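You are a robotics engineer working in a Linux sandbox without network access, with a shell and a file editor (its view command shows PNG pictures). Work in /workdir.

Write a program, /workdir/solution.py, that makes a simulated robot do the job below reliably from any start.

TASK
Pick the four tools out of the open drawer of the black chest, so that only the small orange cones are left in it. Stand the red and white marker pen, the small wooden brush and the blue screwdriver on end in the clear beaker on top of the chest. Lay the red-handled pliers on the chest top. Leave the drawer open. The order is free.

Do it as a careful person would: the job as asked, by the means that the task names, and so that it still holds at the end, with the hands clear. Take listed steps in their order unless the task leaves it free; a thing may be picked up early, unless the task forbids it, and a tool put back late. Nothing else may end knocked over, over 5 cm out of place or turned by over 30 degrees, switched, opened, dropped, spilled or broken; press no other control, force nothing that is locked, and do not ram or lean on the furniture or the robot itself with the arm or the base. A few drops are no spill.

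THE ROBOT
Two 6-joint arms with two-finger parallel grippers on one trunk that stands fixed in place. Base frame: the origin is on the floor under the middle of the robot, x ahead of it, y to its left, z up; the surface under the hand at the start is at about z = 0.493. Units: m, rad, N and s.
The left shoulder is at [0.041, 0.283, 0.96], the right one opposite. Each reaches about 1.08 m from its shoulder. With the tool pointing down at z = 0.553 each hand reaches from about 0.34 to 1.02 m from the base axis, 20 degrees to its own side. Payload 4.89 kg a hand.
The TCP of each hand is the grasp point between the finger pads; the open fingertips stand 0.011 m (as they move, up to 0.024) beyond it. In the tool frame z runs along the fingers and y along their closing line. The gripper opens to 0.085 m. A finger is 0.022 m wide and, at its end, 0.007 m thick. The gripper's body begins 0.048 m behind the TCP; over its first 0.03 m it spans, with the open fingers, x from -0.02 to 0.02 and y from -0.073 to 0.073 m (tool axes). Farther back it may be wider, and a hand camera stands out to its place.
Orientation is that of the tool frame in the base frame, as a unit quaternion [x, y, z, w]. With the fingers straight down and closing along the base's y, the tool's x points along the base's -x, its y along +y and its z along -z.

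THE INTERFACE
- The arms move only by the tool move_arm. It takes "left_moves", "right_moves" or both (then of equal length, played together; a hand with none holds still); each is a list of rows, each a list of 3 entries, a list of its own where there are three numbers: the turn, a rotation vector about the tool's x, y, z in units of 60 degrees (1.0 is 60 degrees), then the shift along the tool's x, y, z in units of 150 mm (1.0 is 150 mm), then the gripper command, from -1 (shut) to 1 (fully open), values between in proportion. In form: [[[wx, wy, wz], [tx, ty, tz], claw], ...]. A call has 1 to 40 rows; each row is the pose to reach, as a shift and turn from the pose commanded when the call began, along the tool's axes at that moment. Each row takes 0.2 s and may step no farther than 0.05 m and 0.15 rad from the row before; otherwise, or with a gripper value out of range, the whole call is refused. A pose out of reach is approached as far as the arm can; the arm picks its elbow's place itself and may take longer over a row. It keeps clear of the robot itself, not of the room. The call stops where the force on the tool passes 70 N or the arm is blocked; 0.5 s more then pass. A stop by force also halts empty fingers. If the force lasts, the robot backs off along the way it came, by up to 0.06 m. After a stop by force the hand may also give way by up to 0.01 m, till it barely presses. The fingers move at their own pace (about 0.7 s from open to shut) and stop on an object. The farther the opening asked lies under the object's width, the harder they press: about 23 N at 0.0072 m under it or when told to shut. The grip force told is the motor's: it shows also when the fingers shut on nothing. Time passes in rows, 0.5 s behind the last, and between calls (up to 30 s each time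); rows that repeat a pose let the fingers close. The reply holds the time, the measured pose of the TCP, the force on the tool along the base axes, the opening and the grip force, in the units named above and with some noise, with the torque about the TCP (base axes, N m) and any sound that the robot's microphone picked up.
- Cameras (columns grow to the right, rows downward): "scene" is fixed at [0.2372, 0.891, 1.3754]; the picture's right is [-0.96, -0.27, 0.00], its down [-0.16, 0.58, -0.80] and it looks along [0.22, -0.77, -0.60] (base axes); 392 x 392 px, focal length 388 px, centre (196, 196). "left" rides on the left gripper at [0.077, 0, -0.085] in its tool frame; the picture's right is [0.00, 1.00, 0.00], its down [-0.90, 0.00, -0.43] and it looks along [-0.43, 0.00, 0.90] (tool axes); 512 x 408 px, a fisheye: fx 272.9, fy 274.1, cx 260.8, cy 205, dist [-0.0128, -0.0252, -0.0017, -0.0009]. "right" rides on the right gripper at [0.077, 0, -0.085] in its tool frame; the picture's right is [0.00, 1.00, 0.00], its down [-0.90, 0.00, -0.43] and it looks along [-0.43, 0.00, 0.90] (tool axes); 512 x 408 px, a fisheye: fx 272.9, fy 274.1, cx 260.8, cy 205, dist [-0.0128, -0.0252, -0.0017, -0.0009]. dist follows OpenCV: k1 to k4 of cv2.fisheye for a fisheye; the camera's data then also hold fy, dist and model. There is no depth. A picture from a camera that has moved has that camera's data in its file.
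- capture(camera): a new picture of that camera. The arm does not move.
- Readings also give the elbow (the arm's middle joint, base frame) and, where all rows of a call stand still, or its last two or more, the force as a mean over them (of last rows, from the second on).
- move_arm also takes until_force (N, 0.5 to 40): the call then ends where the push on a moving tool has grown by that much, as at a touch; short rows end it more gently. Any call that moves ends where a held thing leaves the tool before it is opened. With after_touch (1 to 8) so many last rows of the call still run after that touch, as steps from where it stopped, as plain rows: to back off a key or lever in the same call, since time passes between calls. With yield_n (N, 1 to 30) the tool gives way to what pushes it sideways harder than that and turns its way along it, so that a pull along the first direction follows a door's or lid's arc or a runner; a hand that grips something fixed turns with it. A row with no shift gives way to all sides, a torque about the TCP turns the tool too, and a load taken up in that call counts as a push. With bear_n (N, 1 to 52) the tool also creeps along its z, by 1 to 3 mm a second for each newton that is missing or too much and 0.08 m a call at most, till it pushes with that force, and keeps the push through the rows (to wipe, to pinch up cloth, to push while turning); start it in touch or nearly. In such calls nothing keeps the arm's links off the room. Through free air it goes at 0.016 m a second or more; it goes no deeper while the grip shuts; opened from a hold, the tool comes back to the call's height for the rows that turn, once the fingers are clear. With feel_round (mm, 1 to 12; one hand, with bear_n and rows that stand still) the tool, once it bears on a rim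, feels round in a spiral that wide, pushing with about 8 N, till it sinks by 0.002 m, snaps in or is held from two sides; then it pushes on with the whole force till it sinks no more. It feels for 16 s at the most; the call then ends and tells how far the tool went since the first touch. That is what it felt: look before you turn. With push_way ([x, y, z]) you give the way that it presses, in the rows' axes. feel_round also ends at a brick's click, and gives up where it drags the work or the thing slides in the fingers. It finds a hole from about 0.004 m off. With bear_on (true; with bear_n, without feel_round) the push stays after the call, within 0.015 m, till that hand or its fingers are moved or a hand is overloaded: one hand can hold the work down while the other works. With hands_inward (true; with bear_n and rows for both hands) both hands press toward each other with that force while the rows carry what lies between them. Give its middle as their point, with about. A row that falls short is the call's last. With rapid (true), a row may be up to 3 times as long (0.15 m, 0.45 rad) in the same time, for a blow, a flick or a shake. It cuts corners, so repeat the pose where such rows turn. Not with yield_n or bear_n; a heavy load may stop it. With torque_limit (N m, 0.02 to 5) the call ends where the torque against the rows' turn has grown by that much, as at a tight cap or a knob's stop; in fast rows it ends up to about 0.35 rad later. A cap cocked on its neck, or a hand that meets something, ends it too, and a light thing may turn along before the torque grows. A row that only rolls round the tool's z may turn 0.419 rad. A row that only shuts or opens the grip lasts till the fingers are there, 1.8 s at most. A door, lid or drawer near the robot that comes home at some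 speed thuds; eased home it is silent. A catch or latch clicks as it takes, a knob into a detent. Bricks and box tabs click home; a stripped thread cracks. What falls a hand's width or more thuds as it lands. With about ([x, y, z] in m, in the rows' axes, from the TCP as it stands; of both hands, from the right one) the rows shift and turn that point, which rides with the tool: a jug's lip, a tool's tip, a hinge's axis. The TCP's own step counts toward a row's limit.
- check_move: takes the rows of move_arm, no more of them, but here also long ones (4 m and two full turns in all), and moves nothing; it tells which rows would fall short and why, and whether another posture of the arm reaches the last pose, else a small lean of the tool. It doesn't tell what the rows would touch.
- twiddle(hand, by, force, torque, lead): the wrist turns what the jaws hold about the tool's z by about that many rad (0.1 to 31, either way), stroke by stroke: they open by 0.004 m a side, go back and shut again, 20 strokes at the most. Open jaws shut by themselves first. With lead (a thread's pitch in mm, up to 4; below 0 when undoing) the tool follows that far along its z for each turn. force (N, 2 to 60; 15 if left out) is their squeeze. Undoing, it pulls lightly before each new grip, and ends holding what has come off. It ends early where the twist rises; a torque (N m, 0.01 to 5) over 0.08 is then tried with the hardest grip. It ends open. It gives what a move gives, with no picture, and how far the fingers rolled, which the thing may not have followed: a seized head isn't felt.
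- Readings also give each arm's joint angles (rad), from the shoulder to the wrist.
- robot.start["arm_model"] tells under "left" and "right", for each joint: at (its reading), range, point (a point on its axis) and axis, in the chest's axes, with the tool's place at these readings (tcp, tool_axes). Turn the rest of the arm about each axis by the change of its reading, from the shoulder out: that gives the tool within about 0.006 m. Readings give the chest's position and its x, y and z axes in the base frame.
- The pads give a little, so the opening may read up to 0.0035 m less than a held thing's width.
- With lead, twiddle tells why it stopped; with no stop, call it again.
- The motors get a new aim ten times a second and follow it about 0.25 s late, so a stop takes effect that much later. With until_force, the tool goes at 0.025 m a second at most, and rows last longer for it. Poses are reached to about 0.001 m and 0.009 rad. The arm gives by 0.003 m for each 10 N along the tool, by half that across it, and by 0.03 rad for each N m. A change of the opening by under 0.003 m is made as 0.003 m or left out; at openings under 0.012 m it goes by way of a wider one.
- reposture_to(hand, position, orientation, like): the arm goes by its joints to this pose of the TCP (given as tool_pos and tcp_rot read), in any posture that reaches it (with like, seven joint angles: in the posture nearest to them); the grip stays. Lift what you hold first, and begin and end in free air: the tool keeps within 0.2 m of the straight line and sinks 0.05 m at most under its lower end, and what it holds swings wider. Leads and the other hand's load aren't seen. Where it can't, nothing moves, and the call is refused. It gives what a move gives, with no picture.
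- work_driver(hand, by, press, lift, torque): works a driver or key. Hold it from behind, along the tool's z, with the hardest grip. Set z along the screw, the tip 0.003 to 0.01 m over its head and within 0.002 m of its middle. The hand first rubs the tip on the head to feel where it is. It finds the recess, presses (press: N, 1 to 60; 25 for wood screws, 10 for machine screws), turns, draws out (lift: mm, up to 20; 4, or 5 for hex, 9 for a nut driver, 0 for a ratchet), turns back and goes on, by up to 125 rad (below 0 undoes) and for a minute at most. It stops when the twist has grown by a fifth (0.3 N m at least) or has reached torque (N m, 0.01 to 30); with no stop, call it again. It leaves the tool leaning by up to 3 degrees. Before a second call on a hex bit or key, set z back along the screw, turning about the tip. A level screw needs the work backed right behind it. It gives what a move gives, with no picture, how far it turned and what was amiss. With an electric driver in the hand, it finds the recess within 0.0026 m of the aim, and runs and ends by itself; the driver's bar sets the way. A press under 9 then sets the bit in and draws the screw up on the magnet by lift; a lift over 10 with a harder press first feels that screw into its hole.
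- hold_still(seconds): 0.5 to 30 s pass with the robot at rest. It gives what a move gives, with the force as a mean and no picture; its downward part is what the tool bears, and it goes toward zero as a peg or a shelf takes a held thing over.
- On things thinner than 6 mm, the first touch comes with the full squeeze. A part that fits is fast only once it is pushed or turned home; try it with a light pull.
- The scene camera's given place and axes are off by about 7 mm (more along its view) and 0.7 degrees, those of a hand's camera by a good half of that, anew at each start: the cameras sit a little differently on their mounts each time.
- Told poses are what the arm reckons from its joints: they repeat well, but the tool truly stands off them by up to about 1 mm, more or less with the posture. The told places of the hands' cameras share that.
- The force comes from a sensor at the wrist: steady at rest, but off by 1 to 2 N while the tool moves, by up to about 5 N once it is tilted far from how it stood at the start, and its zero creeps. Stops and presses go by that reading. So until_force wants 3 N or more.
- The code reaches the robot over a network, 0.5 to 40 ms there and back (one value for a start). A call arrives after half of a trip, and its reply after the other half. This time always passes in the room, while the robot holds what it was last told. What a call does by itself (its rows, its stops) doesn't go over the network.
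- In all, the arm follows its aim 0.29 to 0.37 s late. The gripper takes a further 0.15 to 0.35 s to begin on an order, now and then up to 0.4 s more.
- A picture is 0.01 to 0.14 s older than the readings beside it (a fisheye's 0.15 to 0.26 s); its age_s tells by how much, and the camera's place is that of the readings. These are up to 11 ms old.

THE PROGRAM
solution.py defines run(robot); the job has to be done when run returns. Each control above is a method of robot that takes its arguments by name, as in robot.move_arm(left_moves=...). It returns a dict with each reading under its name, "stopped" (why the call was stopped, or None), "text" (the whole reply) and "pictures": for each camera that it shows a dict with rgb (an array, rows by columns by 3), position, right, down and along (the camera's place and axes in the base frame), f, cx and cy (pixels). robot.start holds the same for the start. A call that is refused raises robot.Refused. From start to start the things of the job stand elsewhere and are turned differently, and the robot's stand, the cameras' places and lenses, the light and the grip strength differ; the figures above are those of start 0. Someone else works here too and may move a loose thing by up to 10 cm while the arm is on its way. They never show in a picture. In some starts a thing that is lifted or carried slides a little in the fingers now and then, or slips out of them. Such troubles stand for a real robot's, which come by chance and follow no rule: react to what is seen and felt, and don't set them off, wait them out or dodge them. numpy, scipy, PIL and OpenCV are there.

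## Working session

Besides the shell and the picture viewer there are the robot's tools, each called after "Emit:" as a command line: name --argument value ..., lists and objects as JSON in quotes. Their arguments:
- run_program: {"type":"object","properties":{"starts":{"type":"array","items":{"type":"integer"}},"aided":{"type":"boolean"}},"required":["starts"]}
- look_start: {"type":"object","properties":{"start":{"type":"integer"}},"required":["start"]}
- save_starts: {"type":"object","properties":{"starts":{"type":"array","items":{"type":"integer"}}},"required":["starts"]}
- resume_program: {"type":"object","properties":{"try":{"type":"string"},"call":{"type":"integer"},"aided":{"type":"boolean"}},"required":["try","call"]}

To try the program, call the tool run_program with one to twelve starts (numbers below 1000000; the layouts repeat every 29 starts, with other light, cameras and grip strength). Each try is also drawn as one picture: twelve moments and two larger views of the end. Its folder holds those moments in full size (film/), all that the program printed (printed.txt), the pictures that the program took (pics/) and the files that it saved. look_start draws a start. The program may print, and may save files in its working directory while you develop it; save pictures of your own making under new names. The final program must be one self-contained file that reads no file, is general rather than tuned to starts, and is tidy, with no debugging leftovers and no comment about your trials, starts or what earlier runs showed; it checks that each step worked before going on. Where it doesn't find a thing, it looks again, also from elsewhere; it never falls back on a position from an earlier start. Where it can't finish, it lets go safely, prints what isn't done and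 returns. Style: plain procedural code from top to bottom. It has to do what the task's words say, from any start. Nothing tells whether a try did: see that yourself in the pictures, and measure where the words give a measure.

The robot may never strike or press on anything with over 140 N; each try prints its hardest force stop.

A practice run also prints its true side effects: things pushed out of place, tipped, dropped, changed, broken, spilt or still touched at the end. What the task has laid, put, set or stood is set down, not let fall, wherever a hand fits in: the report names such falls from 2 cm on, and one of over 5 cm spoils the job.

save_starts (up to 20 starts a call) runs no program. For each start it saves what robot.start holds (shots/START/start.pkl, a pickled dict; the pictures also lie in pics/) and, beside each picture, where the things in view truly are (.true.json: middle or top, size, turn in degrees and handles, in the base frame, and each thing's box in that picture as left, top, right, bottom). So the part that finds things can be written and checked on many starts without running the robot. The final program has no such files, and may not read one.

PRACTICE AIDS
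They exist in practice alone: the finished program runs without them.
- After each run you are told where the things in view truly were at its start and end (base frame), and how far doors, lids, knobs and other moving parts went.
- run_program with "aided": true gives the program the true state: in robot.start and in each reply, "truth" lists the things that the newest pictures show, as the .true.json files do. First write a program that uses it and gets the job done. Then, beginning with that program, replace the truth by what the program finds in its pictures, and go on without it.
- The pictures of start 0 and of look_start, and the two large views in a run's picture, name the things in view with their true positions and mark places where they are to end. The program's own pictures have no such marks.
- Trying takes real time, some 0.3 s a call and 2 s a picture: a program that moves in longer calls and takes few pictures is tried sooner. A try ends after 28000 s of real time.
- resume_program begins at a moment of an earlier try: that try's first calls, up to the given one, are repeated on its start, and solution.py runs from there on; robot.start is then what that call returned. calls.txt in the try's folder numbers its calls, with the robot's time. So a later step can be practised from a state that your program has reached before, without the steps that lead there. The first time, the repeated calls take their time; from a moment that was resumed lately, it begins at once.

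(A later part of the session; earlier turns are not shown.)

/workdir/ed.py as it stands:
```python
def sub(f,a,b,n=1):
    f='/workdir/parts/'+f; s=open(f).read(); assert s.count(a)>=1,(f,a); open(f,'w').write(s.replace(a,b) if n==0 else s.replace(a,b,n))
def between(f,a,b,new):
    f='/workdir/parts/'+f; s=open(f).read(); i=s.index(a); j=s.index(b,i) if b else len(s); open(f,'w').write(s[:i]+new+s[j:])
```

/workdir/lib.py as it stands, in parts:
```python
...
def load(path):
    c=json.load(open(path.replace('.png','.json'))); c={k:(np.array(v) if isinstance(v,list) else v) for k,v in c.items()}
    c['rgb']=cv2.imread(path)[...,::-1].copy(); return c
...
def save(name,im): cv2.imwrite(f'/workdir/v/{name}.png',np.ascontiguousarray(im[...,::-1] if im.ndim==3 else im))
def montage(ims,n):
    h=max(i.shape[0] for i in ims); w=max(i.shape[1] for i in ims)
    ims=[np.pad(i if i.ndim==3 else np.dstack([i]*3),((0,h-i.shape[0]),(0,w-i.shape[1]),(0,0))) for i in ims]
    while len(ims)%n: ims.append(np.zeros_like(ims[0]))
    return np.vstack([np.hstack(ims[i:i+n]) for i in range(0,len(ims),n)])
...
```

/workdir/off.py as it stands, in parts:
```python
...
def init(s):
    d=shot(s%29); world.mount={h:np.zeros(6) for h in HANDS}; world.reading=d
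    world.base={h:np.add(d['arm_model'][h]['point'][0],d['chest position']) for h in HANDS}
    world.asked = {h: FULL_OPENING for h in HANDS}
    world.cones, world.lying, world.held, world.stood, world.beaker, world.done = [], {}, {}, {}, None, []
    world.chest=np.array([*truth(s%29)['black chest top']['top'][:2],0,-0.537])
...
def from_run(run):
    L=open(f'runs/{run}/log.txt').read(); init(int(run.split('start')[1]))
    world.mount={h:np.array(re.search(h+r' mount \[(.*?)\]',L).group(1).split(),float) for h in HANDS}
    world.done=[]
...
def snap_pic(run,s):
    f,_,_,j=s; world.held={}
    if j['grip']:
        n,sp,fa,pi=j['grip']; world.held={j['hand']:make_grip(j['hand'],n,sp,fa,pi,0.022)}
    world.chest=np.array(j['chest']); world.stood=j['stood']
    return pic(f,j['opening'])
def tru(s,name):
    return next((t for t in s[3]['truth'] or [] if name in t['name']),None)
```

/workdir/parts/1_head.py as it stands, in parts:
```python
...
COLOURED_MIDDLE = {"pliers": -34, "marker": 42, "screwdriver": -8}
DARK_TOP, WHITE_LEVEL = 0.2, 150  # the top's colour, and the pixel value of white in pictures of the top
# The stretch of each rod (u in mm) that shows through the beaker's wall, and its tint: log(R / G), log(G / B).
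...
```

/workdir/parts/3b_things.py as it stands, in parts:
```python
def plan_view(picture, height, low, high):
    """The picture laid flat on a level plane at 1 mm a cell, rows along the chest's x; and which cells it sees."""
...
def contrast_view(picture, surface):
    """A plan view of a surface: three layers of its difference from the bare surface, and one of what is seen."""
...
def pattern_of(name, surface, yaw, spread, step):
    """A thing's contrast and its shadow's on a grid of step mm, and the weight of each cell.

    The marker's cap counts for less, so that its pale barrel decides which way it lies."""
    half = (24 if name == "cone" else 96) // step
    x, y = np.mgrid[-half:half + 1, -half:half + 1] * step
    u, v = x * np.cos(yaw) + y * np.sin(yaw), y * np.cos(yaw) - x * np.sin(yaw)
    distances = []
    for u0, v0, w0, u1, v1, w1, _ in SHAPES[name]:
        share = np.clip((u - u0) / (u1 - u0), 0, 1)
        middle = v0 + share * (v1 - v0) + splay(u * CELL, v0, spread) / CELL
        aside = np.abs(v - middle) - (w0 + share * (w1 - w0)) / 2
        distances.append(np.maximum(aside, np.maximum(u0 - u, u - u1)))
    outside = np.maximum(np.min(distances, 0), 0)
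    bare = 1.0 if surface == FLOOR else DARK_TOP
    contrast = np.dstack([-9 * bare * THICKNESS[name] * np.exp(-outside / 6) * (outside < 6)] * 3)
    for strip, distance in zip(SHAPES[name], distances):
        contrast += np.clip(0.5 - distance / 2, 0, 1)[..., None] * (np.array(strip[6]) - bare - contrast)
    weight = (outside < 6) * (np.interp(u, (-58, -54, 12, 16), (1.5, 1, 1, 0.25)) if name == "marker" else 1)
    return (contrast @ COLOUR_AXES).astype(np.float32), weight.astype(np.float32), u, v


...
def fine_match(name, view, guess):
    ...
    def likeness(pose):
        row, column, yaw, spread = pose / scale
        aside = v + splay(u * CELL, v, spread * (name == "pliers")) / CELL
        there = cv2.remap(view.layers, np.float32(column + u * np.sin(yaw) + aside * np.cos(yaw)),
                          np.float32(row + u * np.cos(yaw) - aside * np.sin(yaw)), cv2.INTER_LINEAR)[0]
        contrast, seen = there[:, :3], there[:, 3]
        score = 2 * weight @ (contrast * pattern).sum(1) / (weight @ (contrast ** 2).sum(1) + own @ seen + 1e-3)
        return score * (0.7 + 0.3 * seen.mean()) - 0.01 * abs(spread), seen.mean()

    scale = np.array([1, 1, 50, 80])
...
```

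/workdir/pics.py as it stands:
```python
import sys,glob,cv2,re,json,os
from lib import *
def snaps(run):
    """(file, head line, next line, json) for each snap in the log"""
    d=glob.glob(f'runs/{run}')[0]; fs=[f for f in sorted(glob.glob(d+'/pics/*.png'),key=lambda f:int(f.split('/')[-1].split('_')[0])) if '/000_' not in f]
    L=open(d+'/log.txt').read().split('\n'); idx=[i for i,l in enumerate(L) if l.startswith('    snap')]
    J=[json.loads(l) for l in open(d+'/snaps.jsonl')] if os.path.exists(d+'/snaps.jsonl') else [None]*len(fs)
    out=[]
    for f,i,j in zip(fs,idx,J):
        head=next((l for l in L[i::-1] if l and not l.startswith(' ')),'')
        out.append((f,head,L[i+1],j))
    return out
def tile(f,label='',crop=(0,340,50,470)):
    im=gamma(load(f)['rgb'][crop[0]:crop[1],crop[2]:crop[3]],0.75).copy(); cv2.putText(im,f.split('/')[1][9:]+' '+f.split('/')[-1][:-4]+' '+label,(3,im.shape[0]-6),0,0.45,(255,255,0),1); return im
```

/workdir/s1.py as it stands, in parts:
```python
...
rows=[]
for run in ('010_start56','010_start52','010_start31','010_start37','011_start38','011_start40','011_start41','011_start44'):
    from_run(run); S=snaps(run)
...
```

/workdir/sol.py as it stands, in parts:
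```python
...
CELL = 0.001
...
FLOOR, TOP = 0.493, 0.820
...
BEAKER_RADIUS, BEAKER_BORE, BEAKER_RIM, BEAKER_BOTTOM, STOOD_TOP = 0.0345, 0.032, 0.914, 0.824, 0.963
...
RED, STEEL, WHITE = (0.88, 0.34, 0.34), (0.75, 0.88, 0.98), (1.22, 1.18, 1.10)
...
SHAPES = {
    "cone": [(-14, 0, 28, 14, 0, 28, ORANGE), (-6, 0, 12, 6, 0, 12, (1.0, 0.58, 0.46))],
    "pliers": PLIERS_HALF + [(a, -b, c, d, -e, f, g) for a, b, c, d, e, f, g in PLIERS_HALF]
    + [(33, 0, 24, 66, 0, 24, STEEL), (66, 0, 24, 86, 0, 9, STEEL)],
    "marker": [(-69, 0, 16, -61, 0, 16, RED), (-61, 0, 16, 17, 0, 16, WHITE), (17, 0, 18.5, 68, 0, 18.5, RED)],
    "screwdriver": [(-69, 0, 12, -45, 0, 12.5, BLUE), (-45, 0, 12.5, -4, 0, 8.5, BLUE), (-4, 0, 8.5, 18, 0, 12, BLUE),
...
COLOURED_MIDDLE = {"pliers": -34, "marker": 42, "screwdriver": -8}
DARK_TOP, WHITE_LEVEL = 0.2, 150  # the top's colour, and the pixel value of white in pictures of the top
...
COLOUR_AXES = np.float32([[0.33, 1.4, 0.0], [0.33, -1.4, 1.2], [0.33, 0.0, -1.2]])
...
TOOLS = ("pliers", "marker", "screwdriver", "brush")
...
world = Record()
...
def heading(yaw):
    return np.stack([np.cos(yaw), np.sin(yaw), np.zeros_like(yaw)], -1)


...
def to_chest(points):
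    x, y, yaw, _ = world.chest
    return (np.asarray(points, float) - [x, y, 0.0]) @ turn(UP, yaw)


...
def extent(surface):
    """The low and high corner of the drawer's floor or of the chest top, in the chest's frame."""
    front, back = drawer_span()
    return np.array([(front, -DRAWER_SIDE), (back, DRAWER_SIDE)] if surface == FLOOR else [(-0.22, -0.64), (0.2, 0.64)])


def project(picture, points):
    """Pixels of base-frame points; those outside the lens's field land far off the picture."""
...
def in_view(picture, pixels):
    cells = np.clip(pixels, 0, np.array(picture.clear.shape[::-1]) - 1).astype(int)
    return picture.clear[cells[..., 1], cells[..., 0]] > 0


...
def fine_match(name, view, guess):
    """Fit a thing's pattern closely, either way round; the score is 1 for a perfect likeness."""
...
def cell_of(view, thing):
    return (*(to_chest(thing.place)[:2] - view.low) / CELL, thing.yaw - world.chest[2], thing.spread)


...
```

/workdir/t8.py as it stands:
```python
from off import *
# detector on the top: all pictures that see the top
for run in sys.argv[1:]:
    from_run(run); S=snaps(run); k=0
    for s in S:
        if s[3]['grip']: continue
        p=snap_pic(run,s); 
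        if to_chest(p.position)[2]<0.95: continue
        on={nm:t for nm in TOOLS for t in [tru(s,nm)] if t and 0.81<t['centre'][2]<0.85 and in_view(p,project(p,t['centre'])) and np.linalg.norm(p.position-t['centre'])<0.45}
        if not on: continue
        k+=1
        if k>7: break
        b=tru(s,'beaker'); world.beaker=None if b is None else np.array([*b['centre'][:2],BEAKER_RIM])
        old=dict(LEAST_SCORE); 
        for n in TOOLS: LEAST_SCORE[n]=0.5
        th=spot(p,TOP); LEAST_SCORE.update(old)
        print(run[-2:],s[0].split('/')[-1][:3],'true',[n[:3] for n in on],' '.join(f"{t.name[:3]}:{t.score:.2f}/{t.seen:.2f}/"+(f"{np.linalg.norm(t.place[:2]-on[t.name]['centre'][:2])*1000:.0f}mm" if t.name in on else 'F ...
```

View /workdir/v/a.png

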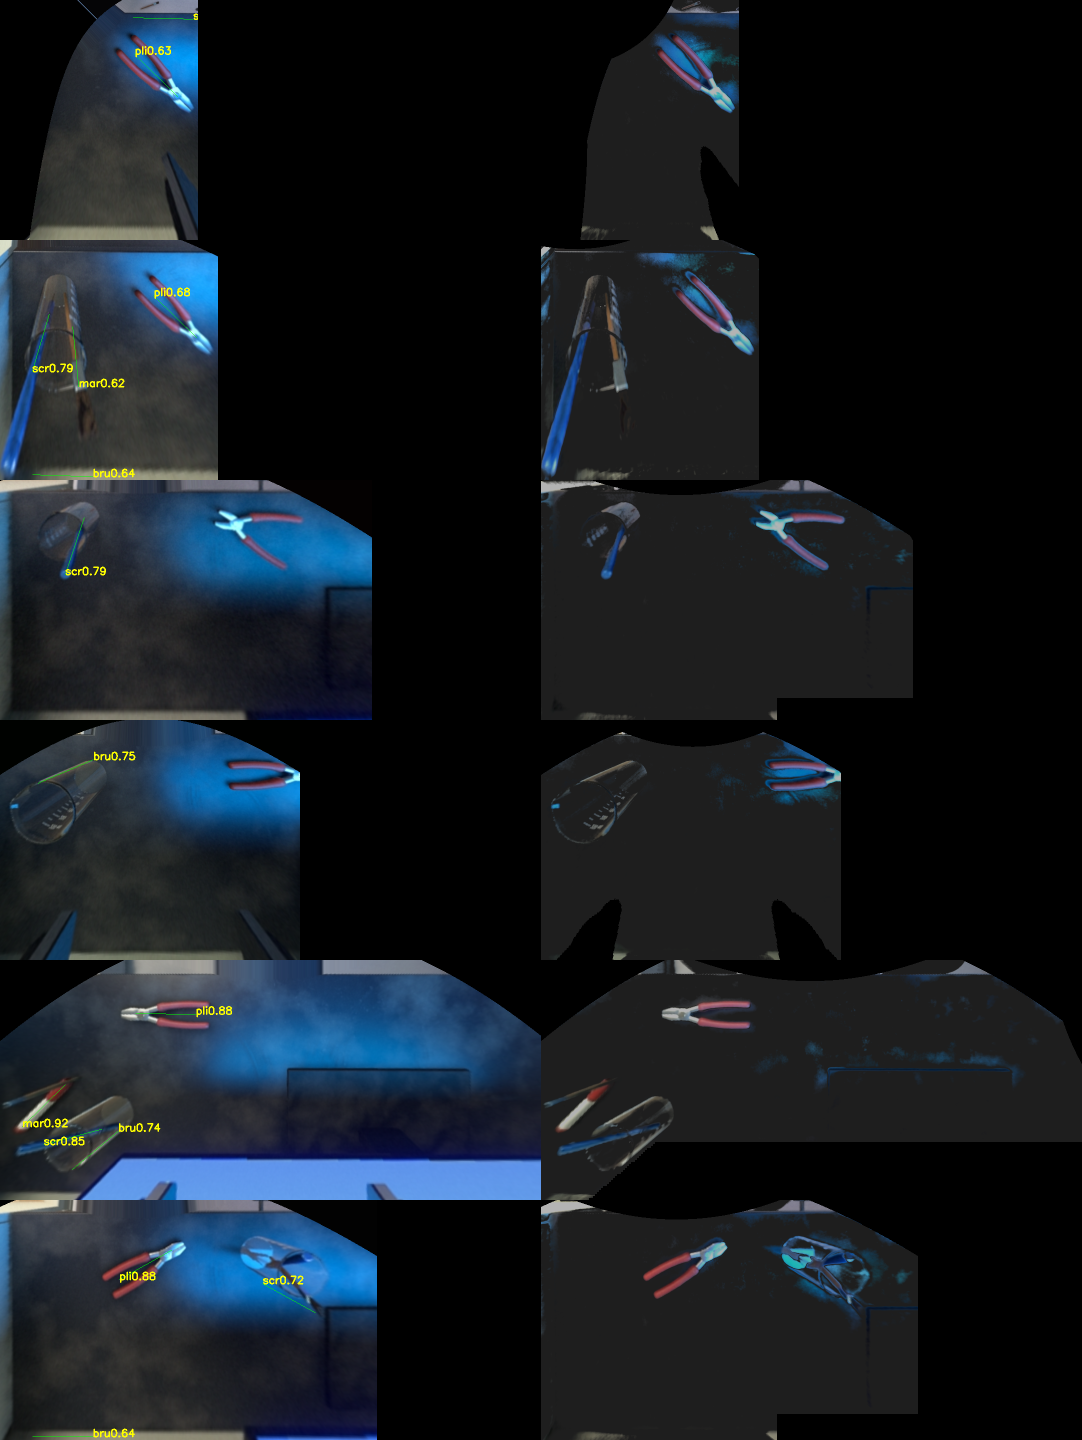

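```bash
cd /workdir && python3 - <<'E'
from ed import *
between('3b_things.py','def contrast_view','@functools','''def contrast_view(picture, surface):
    """A plan view of a surface: three layers of its difference from the bare surface, and one of what is seen."""
    eye, height = to_chest(picture.position), surface + 0.005
    sight, border = 1.4 * (eye[2] - surface), 0.03 if surface == FLOOR else 0.0
    low, high = extent(surface)
    low, high = np.maximum(low - border, (-9, eye[1] - sight)), np.minimum(high + border, (9, eye[1] + sight))
    image, seen = plan_view(picture, height, low, high)
    bare = cv2.medianBlur(image, 75).astype(np.float32)
    if surface == FLOOR:
        contrast = np.clip((image - bare) / (bare + 4), -1, 0.4)
    else:
        covered = np.clip(2.5 * np.linalg.norm((image - bare) / (bare + 30), axis=2, keepdims=True) - 0.6, 0, 1)
        contrast = covered * (np.minimum(image / WHITE_LEVEL, image[..., :1] / WHITE_LEVEL + 0.5).clip(0, 1.2) - DARK_TOP)
        seen = seen.astype(np.uint8)
        for z in np.arange(TOP, min(STOOD_TOP, eye[2] - 0.03), 0.005):
            scale = (eye[2] - height) / (eye[2] - z)
            row, column = (eye[:2] + scale * (to_chest(world.beaker) - eye)[:2] - low) / CELL
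            cv2.circle(seen, (int(column), int(row)), int(scale * (0.037 if z < BEAKER_RIM else 0.05) / CELL), 0, -1)
    layers = np.dstack([contrast @ COLOUR_AXES, np.ones_like(seen)]) * seen[..., None]
    return Record(layers=layers.astype(np.float32), low=low, eye=eye, height=height, surface=surface)


''')
E
sed -i "s/world.beaker=None if b is None else np.array(\[\*b\['centre'\]\[:2\],BEAKER_RIM\])/world.beaker=np.array(s[3]['beaker'])/" t8.py; python3 t8.py 010_start56 010_start52 010_start37 011_start38 011_start40 011_start41 011_start44 | cut -c1-110
```

```text
56 120 true ['pli'] pli:0.83/1.00/8mm
56 313 true ['pli'] bru:0.53/0.91/FALSE
56 347 true ['pli'] 
52 118 true ['pli'] pli:0.73/1.00/9mm
52 290 true ['pli'] mar:0.65/0.91/FALSE
52 364 true ['pli'] pli:0.72/1.00/11mm
52 418 true ['pli'] mar:0.66/0.92/FALSE
37 083 true ['pli'] pli:0.67/1.00/18mm
37 118 true ['pli'] pli:0.73/1.00/20mm
37 126 true ['pli'] mar:0.62/1.00/FALSE
37 150 true ['pli'] pli:0.73/1.00/20mm
37 153 true ['pli'] mar:0.63/1.00/FALSE scr:0.54/0.83/FALSE
37 329 true ['pli'] mar:0.62/1.00/FALSE
37 344 true ['pli'] pli:0.72/1.00/20mm
38 313 true ['pli'] pli:0.77/1.00/8mm
38 319 true ['pli'] pli:0.79/1.00/7mm
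38 330 true ['pli'] mar:0.56/0.90/FALSE
38 337 true ['pli'] pli:0.78/1.00/7mm
40 084 true ['pli'] pli:0.90/1.00/9mm
40 155 true ['pli'] pli:0.93/1.00/7mm
40 158 true ['pli'] pli:0.93/1.00/7mm
40 200 true ['pli'] pli:0.93/1.00/10mm
40 203 true ['pli'] pli:0.92/1.00/9mm
40 235 true ['pli'] pli:0.89/1.00/7mm
40 244 true ['pli'] pli:0.78/1.00/6mm
41 083 true ['pli'] pli:0.84/1.00/7mm
41 264 true ['mar'] mar:0.91/1.00/6mm
41 267 true ['mar'] mar:0.95/1.00/6mm
41 270 true ['pli', 'mar'] mar:0.95/1.00/5mm pli:0.81/1.00/7mm bru:0.66/1.00/FALSE
41 275 true ['pli'] mar:0.92/1.00/FALSE pli:0.88/1.00/6mm bru:0.61/0.89/FALSE
41 280 true ['pli', 'mar'] mar:0.91/1.00/5mm
41 283 true ['mar'] mar:0.94/1.00/2mm
44 265 true ['mar'] 
44 268 true ['mar'] 
44 376 true ['mar', 'bru'] bru:0.60/0.83/41mm
44 379 true ['mar', 'bru'] bru:0.61/0.84/39mm
44 413 true ['mar', 'bru'] mar:0.83/1.00/5mm bru:0.55/1.00/43mm
44 434 true ['mar', 'bru'] 
44 438 true ['mar', 'bru'] mar:0.64/1.00/8mm bru:0.60/0.98/38mm
```

```bash
cd /workdir && python3 - <<'E'
from ed import *
sub('3b_things.py','''        contrast = covered * (np.minimum(image / WHITE_LEVEL, image[..., :1] / WHITE_LEVEL + 0.5).clip(0, 1.2) - DARK_TOP)
''','''        light = WHITE_LEVEL + 0.7 * (bare - bare.min(2, keepdims=True))
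        contrast = covered * (np.minimum(image / light, 1.15) - DARK_TOP)
''')
E
python3 t8.py 010_start52 010_start37 011_start38 011_start40 | cut -c1-110
```

```text
52 118 true ['pli'] pli:0.84/1.00/10mm scr:0.58/0.89/FALSE
52 290 true ['pli'] mar:0.65/0.91/FALSE
52 364 true ['pli'] pli:0.86/1.00/12mm
52 418 true ['pli'] mar:0.66/0.92/FALSE
37 083 true ['pli'] pli:0.75/1.00/18mm
37 118 true ['pli'] pli:0.82/1.00/21mm
37 126 true ['pli'] pli:0.75/1.00/16mm
37 150 true ['pli'] pli:0.82/1.00/20mm
37 153 true ['pli'] pli:0.71/0.94/17mm
37 329 true ['pli'] pli:0.75/1.00/16mm
37 344 true ['pli'] pli:0.82/1.00/20mm
38 313 true ['pli'] pli:0.86/1.00/8mm
38 319 true ['pli'] pli:0.89/1.00/7mm
38 330 true ['pli'] pli:0.75/0.82/9mm
38 337 true ['pli'] pli:0.86/1.00/7mm
40 084 true ['pli'] pli:0.91/1.00/9mm
40 155 true ['pli'] pli:0.92/1.00/7mm
40 158 true ['pli'] pli:0.92/1.00/7mm
40 200 true ['pli'] pli:0.92/1.00/10mm
40 203 true ['pli'] pli:0.91/1.00/9mm
40 235 true ['pli'] pli:0.92/1.00/7mm
40 244 true ['pli'] pli:0.83/1.00/6mm
```

```bash
cd /workdir && cat > t9.py <<'E'
from off import *
# marker / all tools on the floor against truth
name=sys.argv[1]; out=[]; ims=[]
for run in ('010_start56','010_start52','010_start31','010_start37','011_start38','011_start40','011_start41','011_start44'):
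    from_run(run); S=snaps(run); k=0; last=None
    for s in S:
        t=tru(s,name)
        if s[3]['grip'] or t is None or t['centre'][2]>0.52: continue
        p=snap_pic(run,s); c=np.array(t['centre']); yaw=np.radians(t['yaw']); d=np.linalg.norm(p.position-c)
        if d>0.5 or not in_view(p,project(p,c)) or (p.position-c)[2]/d<0.7: continue
        if last is not None and np.linalg.norm(p.position-last)<0.01: continue
        last=p.position
        v=contrast_view(p,FLOOR); T=Record(name=name,place=c,yaw=yaw,spread=0.)
        old=sol.COLOURED_MIDDLE.pop(name,None)
        a=fine_match(name,v,cell_of(v,T)); 
        F=Record(name=name,place=c+2*(old or 0)/1000*heading(yaw),yaw=yaw+np.pi,spread=0.); b=fine_match(name,v,cell_of(v,F))
        if old: sol.COLOURED_MIDDLE[name]=old
        out.append((a.score-b.score,f"{run[-2:]}_{s[0].split('/')[-1][:3]} d{d:.2f} right {a.score:.2f}/{a.seen:.2f} e{np.linalg.norm(a.place-c)*1000:.0f} flip {b.score:.2f}/{b.seen:.2f}",a))
        cc=to_chest(c)[:2]; im,seen=plan_view(p,FLOOR+0.005,cc-0.13,cc+0.13); im=(im*(0.5+0.5*seen[...,None])).astype(np.uint8)[:260,:260].copy(); cv2.putText(im,out[-1][1][:6],(2,250),0,0.5,(255,255,0)); out[-1]+=(im,)
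out=[o for o in out if o[2].seen>0.5]
out.sort(key=lambda o:o[0]); print(len(out)); print('\n'.join(o[1] for o in out[:12])); print('scores',np.sort([o[2].score for o in out if o[2].seen>0.8]).round(2)[:12])
save('a',montage([o[3] for o in out[:8]],4))
E
python3 t9.py marker
```

```text
126
40_027 d0.23 right 0.66/0.70 e1 flip 0.79/0.70
31_037 d0.46 right 0.59/1.00 e7 flip 0.70/0.61
31_255 d0.22 right 0.52/0.55 e11 flip 0.60/0.00
31_416 d0.26 right 0.55/1.00 e11 flip 0.61/0.89
56_160 d0.21 right 0.75/1.00 e4 flip 0.81/0.87
31_421 d0.24 right 0.70/1.00 e3 flip 0.75/0.90
31_363 d0.24 right 0.70/1.00 e3 flip 0.75/0.90
40_222 d0.21 right 0.77/1.00 e5 flip 0.80/0.88
40_213 d0.21 right 0.77/1.00 e5 flip 0.80/0.88
40_231 d0.21 right 0.78/1.00 e5 flip 0.80/0.88
40_099 d0.21 right 0.78/1.00 e5 flip 0.80/0.87
40_051 d0.23 right 0.76/0.83 e3 flip 0.77/0.75
scores [0.55 0.59 0.67 0.67 0.68 0.69 0.7  0.7  0.7  0.71 0.71 0.72]
```

View /workdir/v/a.png

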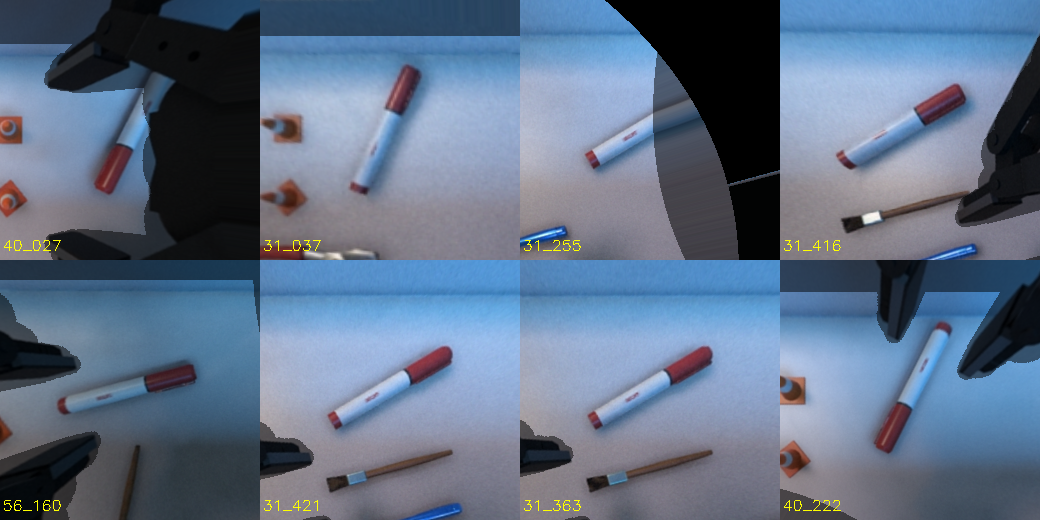

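```bash
cd /workdir && cat > t10.py <<'E'
from off import *
import pickle
# cache of floor views with truth
data=[]
for run in ('010_start56','010_start52','010_start31','010_start37','011_start38','011_start40','011_start41','011_start44'):
    from_run(run); S=snaps(run); last=None
    for s in S:
        if s[3]['grip']: continue
        p=snap_pic(run,s)
        if last is not None and np.linalg.norm(p.position-last)<0.01: continue
        last=p.position; v=None
        for name in TOOLS:
            t=tru(s,name)
            if t is None or t['centre'][2]>0.52 or name in('pliers',): continue
            c=np.array(t['centre']); yaw=np.radians(t['yaw']); d=np.linalg.norm(p.position-c)
            if name!='marker' or d>0.5 or not in_view(p,project(p,c)) or (p.position-c)[2]/d<0.7: continue
            v=v or contrast_view(p,FLOOR); T=Record(name=name,place=c,yaw=yaw,spread=0.)
            r,cc,_,_=cell_of(v,T); r0,c0=max(int(r)-190,0),max(int(cc)-190,0)
            w=Record(**vars(v)); w.layers=v.layers[r0:int(r)+190,c0:int(cc)+190].copy(); w.low=v.low+np.array([r0,c0])*CELL
            data.append((f"{run[-2:]}_{s[0].split('/')[-1][:3]}",world.chest.copy(),w,T,d))
pickle.dump(data,open('markers.pkl','wb'))
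A=[]
COLOURED_MIDDLE.pop('marker')
for lab,chest,v,T,d in data:
    world.chest=chest; a=fine_match('marker',v,cell_of(v,T))
    if a.seen<0.99 or np.linalg.norm(a.place-T.place)>0.008: continue
    ray=to_chest(a.place)-v.eye; P=v.eye+ray*(v.height-v.eye[2])/ray[2]; row,col=(P[:2]-v.low)/CELL; yaw=a.yaw-chest[2]
    u,w=np.mgrid[-80:81,-20:21]
    A.append(cv2.remap(v.layers,np.float32(col+u*np.sin(yaw)+w*np.cos(yaw)),np.float32(row+u*np.cos(yaw)-w*np.sin(yaw)),cv2.INTER_LINEAR)[...,:3]@np.linalg.inv(COLOUR_AXES)+1)
A=np.array(A); print(len(A)); np.set_printoptions(precision=2,suppress=True,linewidth=200)
print('across barrel grey',A[:,25:90].mean((0,1,3))[20::2], 'sd',A[:,25:90].mean((1,3)).std(0)[20::2])
print('barrel rgb',A[:,25:90,15:26].mean((0,1,2)),A[:,25:90,15:26].mean((1,2)).std(0))
print('along'); print(A[:,4:26:2,16:25].mean((0,2)).T); print(A[:,88:156:4,16:25].mean((0,2)).T)
print('across cap',A[:,105:140].mean((0,1))[20::2].T)
E
python3 t10.py
```

```text
102
across barrel grey [1.23 1.22 1.17 1.1  0.96 0.85 0.85 0.88 0.92 0.96 0.98] sd [0.07 0.06 0.06 0.07 0.08 0.09 0.09 0.09 0.08 0.08 0.06]
barrel rgb [1.22 1.19 1.16] [0.08 0.06 0.06]
along
[[0.93 0.91 0.88 0.86 0.89 0.92 0.92 1.   1.25 1.27 1.26]
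 [0.92 0.86 0.77 0.61 0.46 0.43 0.45 0.66 1.1  1.23 1.24]
 [0.91 0.86 0.76 0.61 0.46 0.43 0.46 0.65 1.06 1.19 1.2 ]]
[[1.25 1.26 1.27 1.02 0.83 0.99 1.   1.   1.   1.   1.01 1.   1.   0.98 0.97 0.91 0.88]
 [1.25 1.25 1.25 0.94 0.45 0.42 0.42 0.42 0.42 0.42 0.42 0.42 0.41 0.41 0.4  0.41 0.63]
 [1.21 1.22 1.21 0.92 0.46 0.42 0.42 0.42 0.42 0.42 0.42 0.42 0.41 0.41 0.4  0.41 0.63]]
across cap [[1.04 1.01 0.95 0.87 0.8  0.86 0.89 0.91 0.95 0.98 1.01]
 [0.46 0.43 0.38 0.35 0.43 0.67 0.82 0.88 0.94 0.98 1.01]
 [0.45 0.42 0.39 0.36 0.43 0.66 0.81 0.88 0.93 0.97 1.  ]]
```

```bash
cd /workdir && python3 - <<'E'
from ed import *
sub('3b_things.py','''        score = 2 * weight @ (contrast * pattern).sum(1) / (weight @ (contrast ** 2).sum(1) + own @ seen + 1e-3)
        return score * (0.7 + 0.3 * seen.mean()) - 0.01 * abs(spread), seen.mean()
''','''        score = 2 * weight @ (contrast * pattern).sum(1) / (weight @ (contrast ** 2).sum(1) + own.sum())
        return score - 0.01 * abs(spread), seen.mean()
''')
E
cat > t11.py <<'E'
from off import *
import pickle
data=pickle.load(open('markers.pkl','rb')); COLOURED_MIDDLE.pop('marker'); init(0)
def go(tag):
    pattern_of.cache_clear(); out=[]
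    for lab,chest,v,T,d in data:
        world.chest=chest; a=fine_match('marker',v,cell_of(v,T))
        if a.seen<0.8: continue
        F=Record(name='marker',place=T.place+0.084*heading(T.yaw),yaw=T.yaw+np.pi,spread=0.); b=fine_match('marker',v,cell_of(v,F))
        out.append((a.score-b.score,a.score,b.score,np.linalg.norm(a.place-T.place),lab))
    out.sort(); print(tag,len(out),'margin',[f'{o[0]:.2f}:{o[4]}' for o in out[:5]],'scores',np.sort([o[1] for o in out]).round(2)[[0,1,2,3,5,10,50]],'flipmax',round(max(o[2] for o in out),2))
go('base')
for white in ((1.15,1.12,1.08),(1.1,1.08,1.05)):
  for red in (RED,(0.92,0.38,0.38)):
    SHAPES['marker']=[(-69, 0, 16, -61, 0, 16, red), (-61, 0, 16, 17, 0, 16, white), (17, 0, 18.5, 68, 0, 18.5, red)]
    go(f'{white} {red}')
E
python3 t11.py
```

```text
base 121 margin ['0.01:40_226', '0.01:40_094', '0.01:40_217', '0.02:40_208', '0.02:40_051'] scores [0.55 0.58 0.58 0.59 0.59 0.68 0.79] flipmax 0.66
(1.15, 1.12, 1.08) (0.88, 0.34, 0.34) 121 margin ['-0.03:40_051', '-0.02:40_055', '-0.02:40_217', '-0.02:40_094', '-0.02:40_226'] scores [0.58 0.58 0.58 0.59 0.61 0.68 0.78] flipmax 0.67
(1.15, 1.12, 1.08) (0.92, 0.38, 0.38) 121 margin ['-0.03:40_051', '-0.02:40_055', '-0.02:40_217', '-0.02:40_094', '-0.02:40_226'] scores [0.57 0.58 0.58 0.59 0.61 0.68 0.78] flipmax 0.68
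(1.1, 1.08, 1.05) (0.88, 0.34, 0.34) 121 margin ['-0.06:40_051', '-0.05:40_055', '-0.04:40_217', '-0.04:40_094', '-0.04:40_226'] scores [0.57 0.57 0.58 0.58 0.6  0.68 0.77] flipmax 0.68
(1.1, 1.08, 1.05) (0.92, 0.38, 0.38) 121 margin ['-0.06:40_051', '-0.05:40_055', '-0.05:40_217', '-0.05:40_094', '-0.04:40_226'] scores [0.57 0.57 0.58 0.58 0.59 0.68 0.77] flipmax 0.69
```

```bash
cd /workdir && cat > v6.py <<'E'
from off import *
import pickle
data=pickle.load(open('markers.pkl','rb')); COLOURED_MIDDLE.pop('marker'); init(0); out=[]
for lab,chest,v,T,d in data:
    world.chest=chest; a=fine_match('marker',v,cell_of(v,T))
    if a.seen<0.8: continue
    im=np.clip((v.layers[...,:3]@np.linalg.inv(COLOUR_AXES)+1)*150*(0.5+0.5*v.layers[...,3:]),0,255).astype(np.uint8)
    r,c,_,_=cell_of(v,T); im=cv2.warpAffine(im,np.float32([[1,0,110-c],[0,1,110-r]]),(220,220)); cv2.putText(im,f'{lab} {a.score:.2f}/{a.seen:.2f} d{d:.2f}',(2,212),0,0.45,(255,255,0))
    out.append((a.score,im))
out.sort(key=lambda o:o[0]); save('a',montage([o[1] for o in out[:15]],5))
E
python3 v6.py
```

```text
(no output)
```

View /workdir/v/a.png

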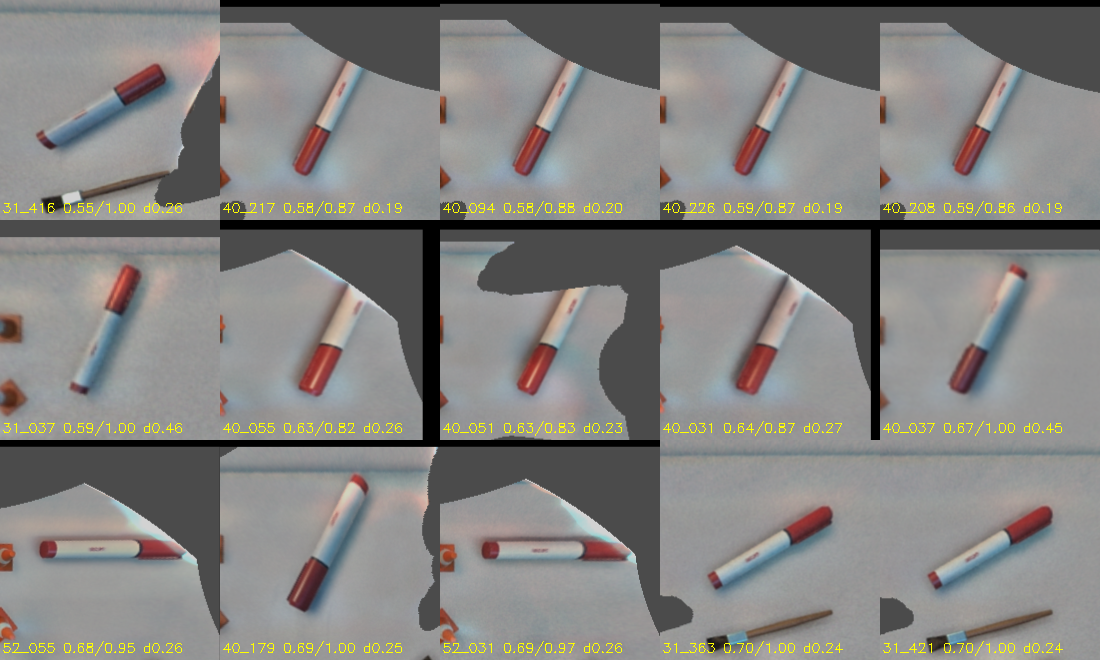

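```bash
cd /workdir && python3 - <<'E'
from ed import *
sub('3b_things.py','(1.5, 1, 1, 0.25))','MW)')
sub('1_head.py','DARK_TOP,','MW=(1.5,1,1,.25)\nDARK_TOP,')
s=open('t11.py').read(); s=s[:s.index("go('base')")].replace("if a.seen<0.8: continue","if a.seen<0.99: continue")
s+='''
for mw in ((1.5,1,1,.25),(1.5,.5,.5,.25),(2,.5,.5,.25),(2,.3,.3,.25),(3,.3,.3,.3),(2,.3,.3,.18)):
    sol.MW=mw; go(str(mw))
'''
open('t11.py','w').write(s)
E
python3 t11.py
```

```text
(1.5, 1, 1, 0.25) 107 margin ['0.03:31_416', '0.05:31_037', '0.09:38_102', '0.10:44_223', '0.10:31_421'] scores [0.55 0.59 0.67 0.69 0.7  0.75 0.8 ] flipmax 0.66
(1.5, 0.5, 0.5, 0.25) 107 margin ['0.07:31_416', '0.09:31_037', '0.11:38_102', '0.12:44_223', '0.13:37_208'] scores [0.62 0.66 0.73 0.73 0.76 0.78 0.83] flipmax 0.69
(2, 0.5, 0.5, 0.25) 107 margin ['0.12:31_416', '0.14:31_037', '0.15:37_514', '0.16:37_415', '0.16:38_102'] scores [0.62 0.67 0.75 0.75 0.77 0.79 0.83] flipmax 0.68
(2, 0.3, 0.3, 0.25) 107 margin ['0.14:31_416', '0.16:37_415', '0.17:31_037', '0.17:38_102', '0.18:37_208'] scores [0.66 0.7  0.76 0.78 0.78 0.8  0.84] flipmax 0.69
(3, 0.3, 0.3, 0.3) 107 margin ['0.15:37_405', '0.19:31_416', '0.21:38_102', '0.21:31_037', '0.22:38_045'] scores [0.67 0.71 0.78 0.78 0.79 0.8  0.85] flipmax 0.69
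(2, 0.3, 0.3, 0.18) 107 margin ['0.15:37_405', '0.17:37_415', '0.19:31_416', '0.21:31_037', '0.23:38_102'] scores [0.65 0.68 0.76 0.77 0.78 0.79 0.84] flipmax 0.68
```

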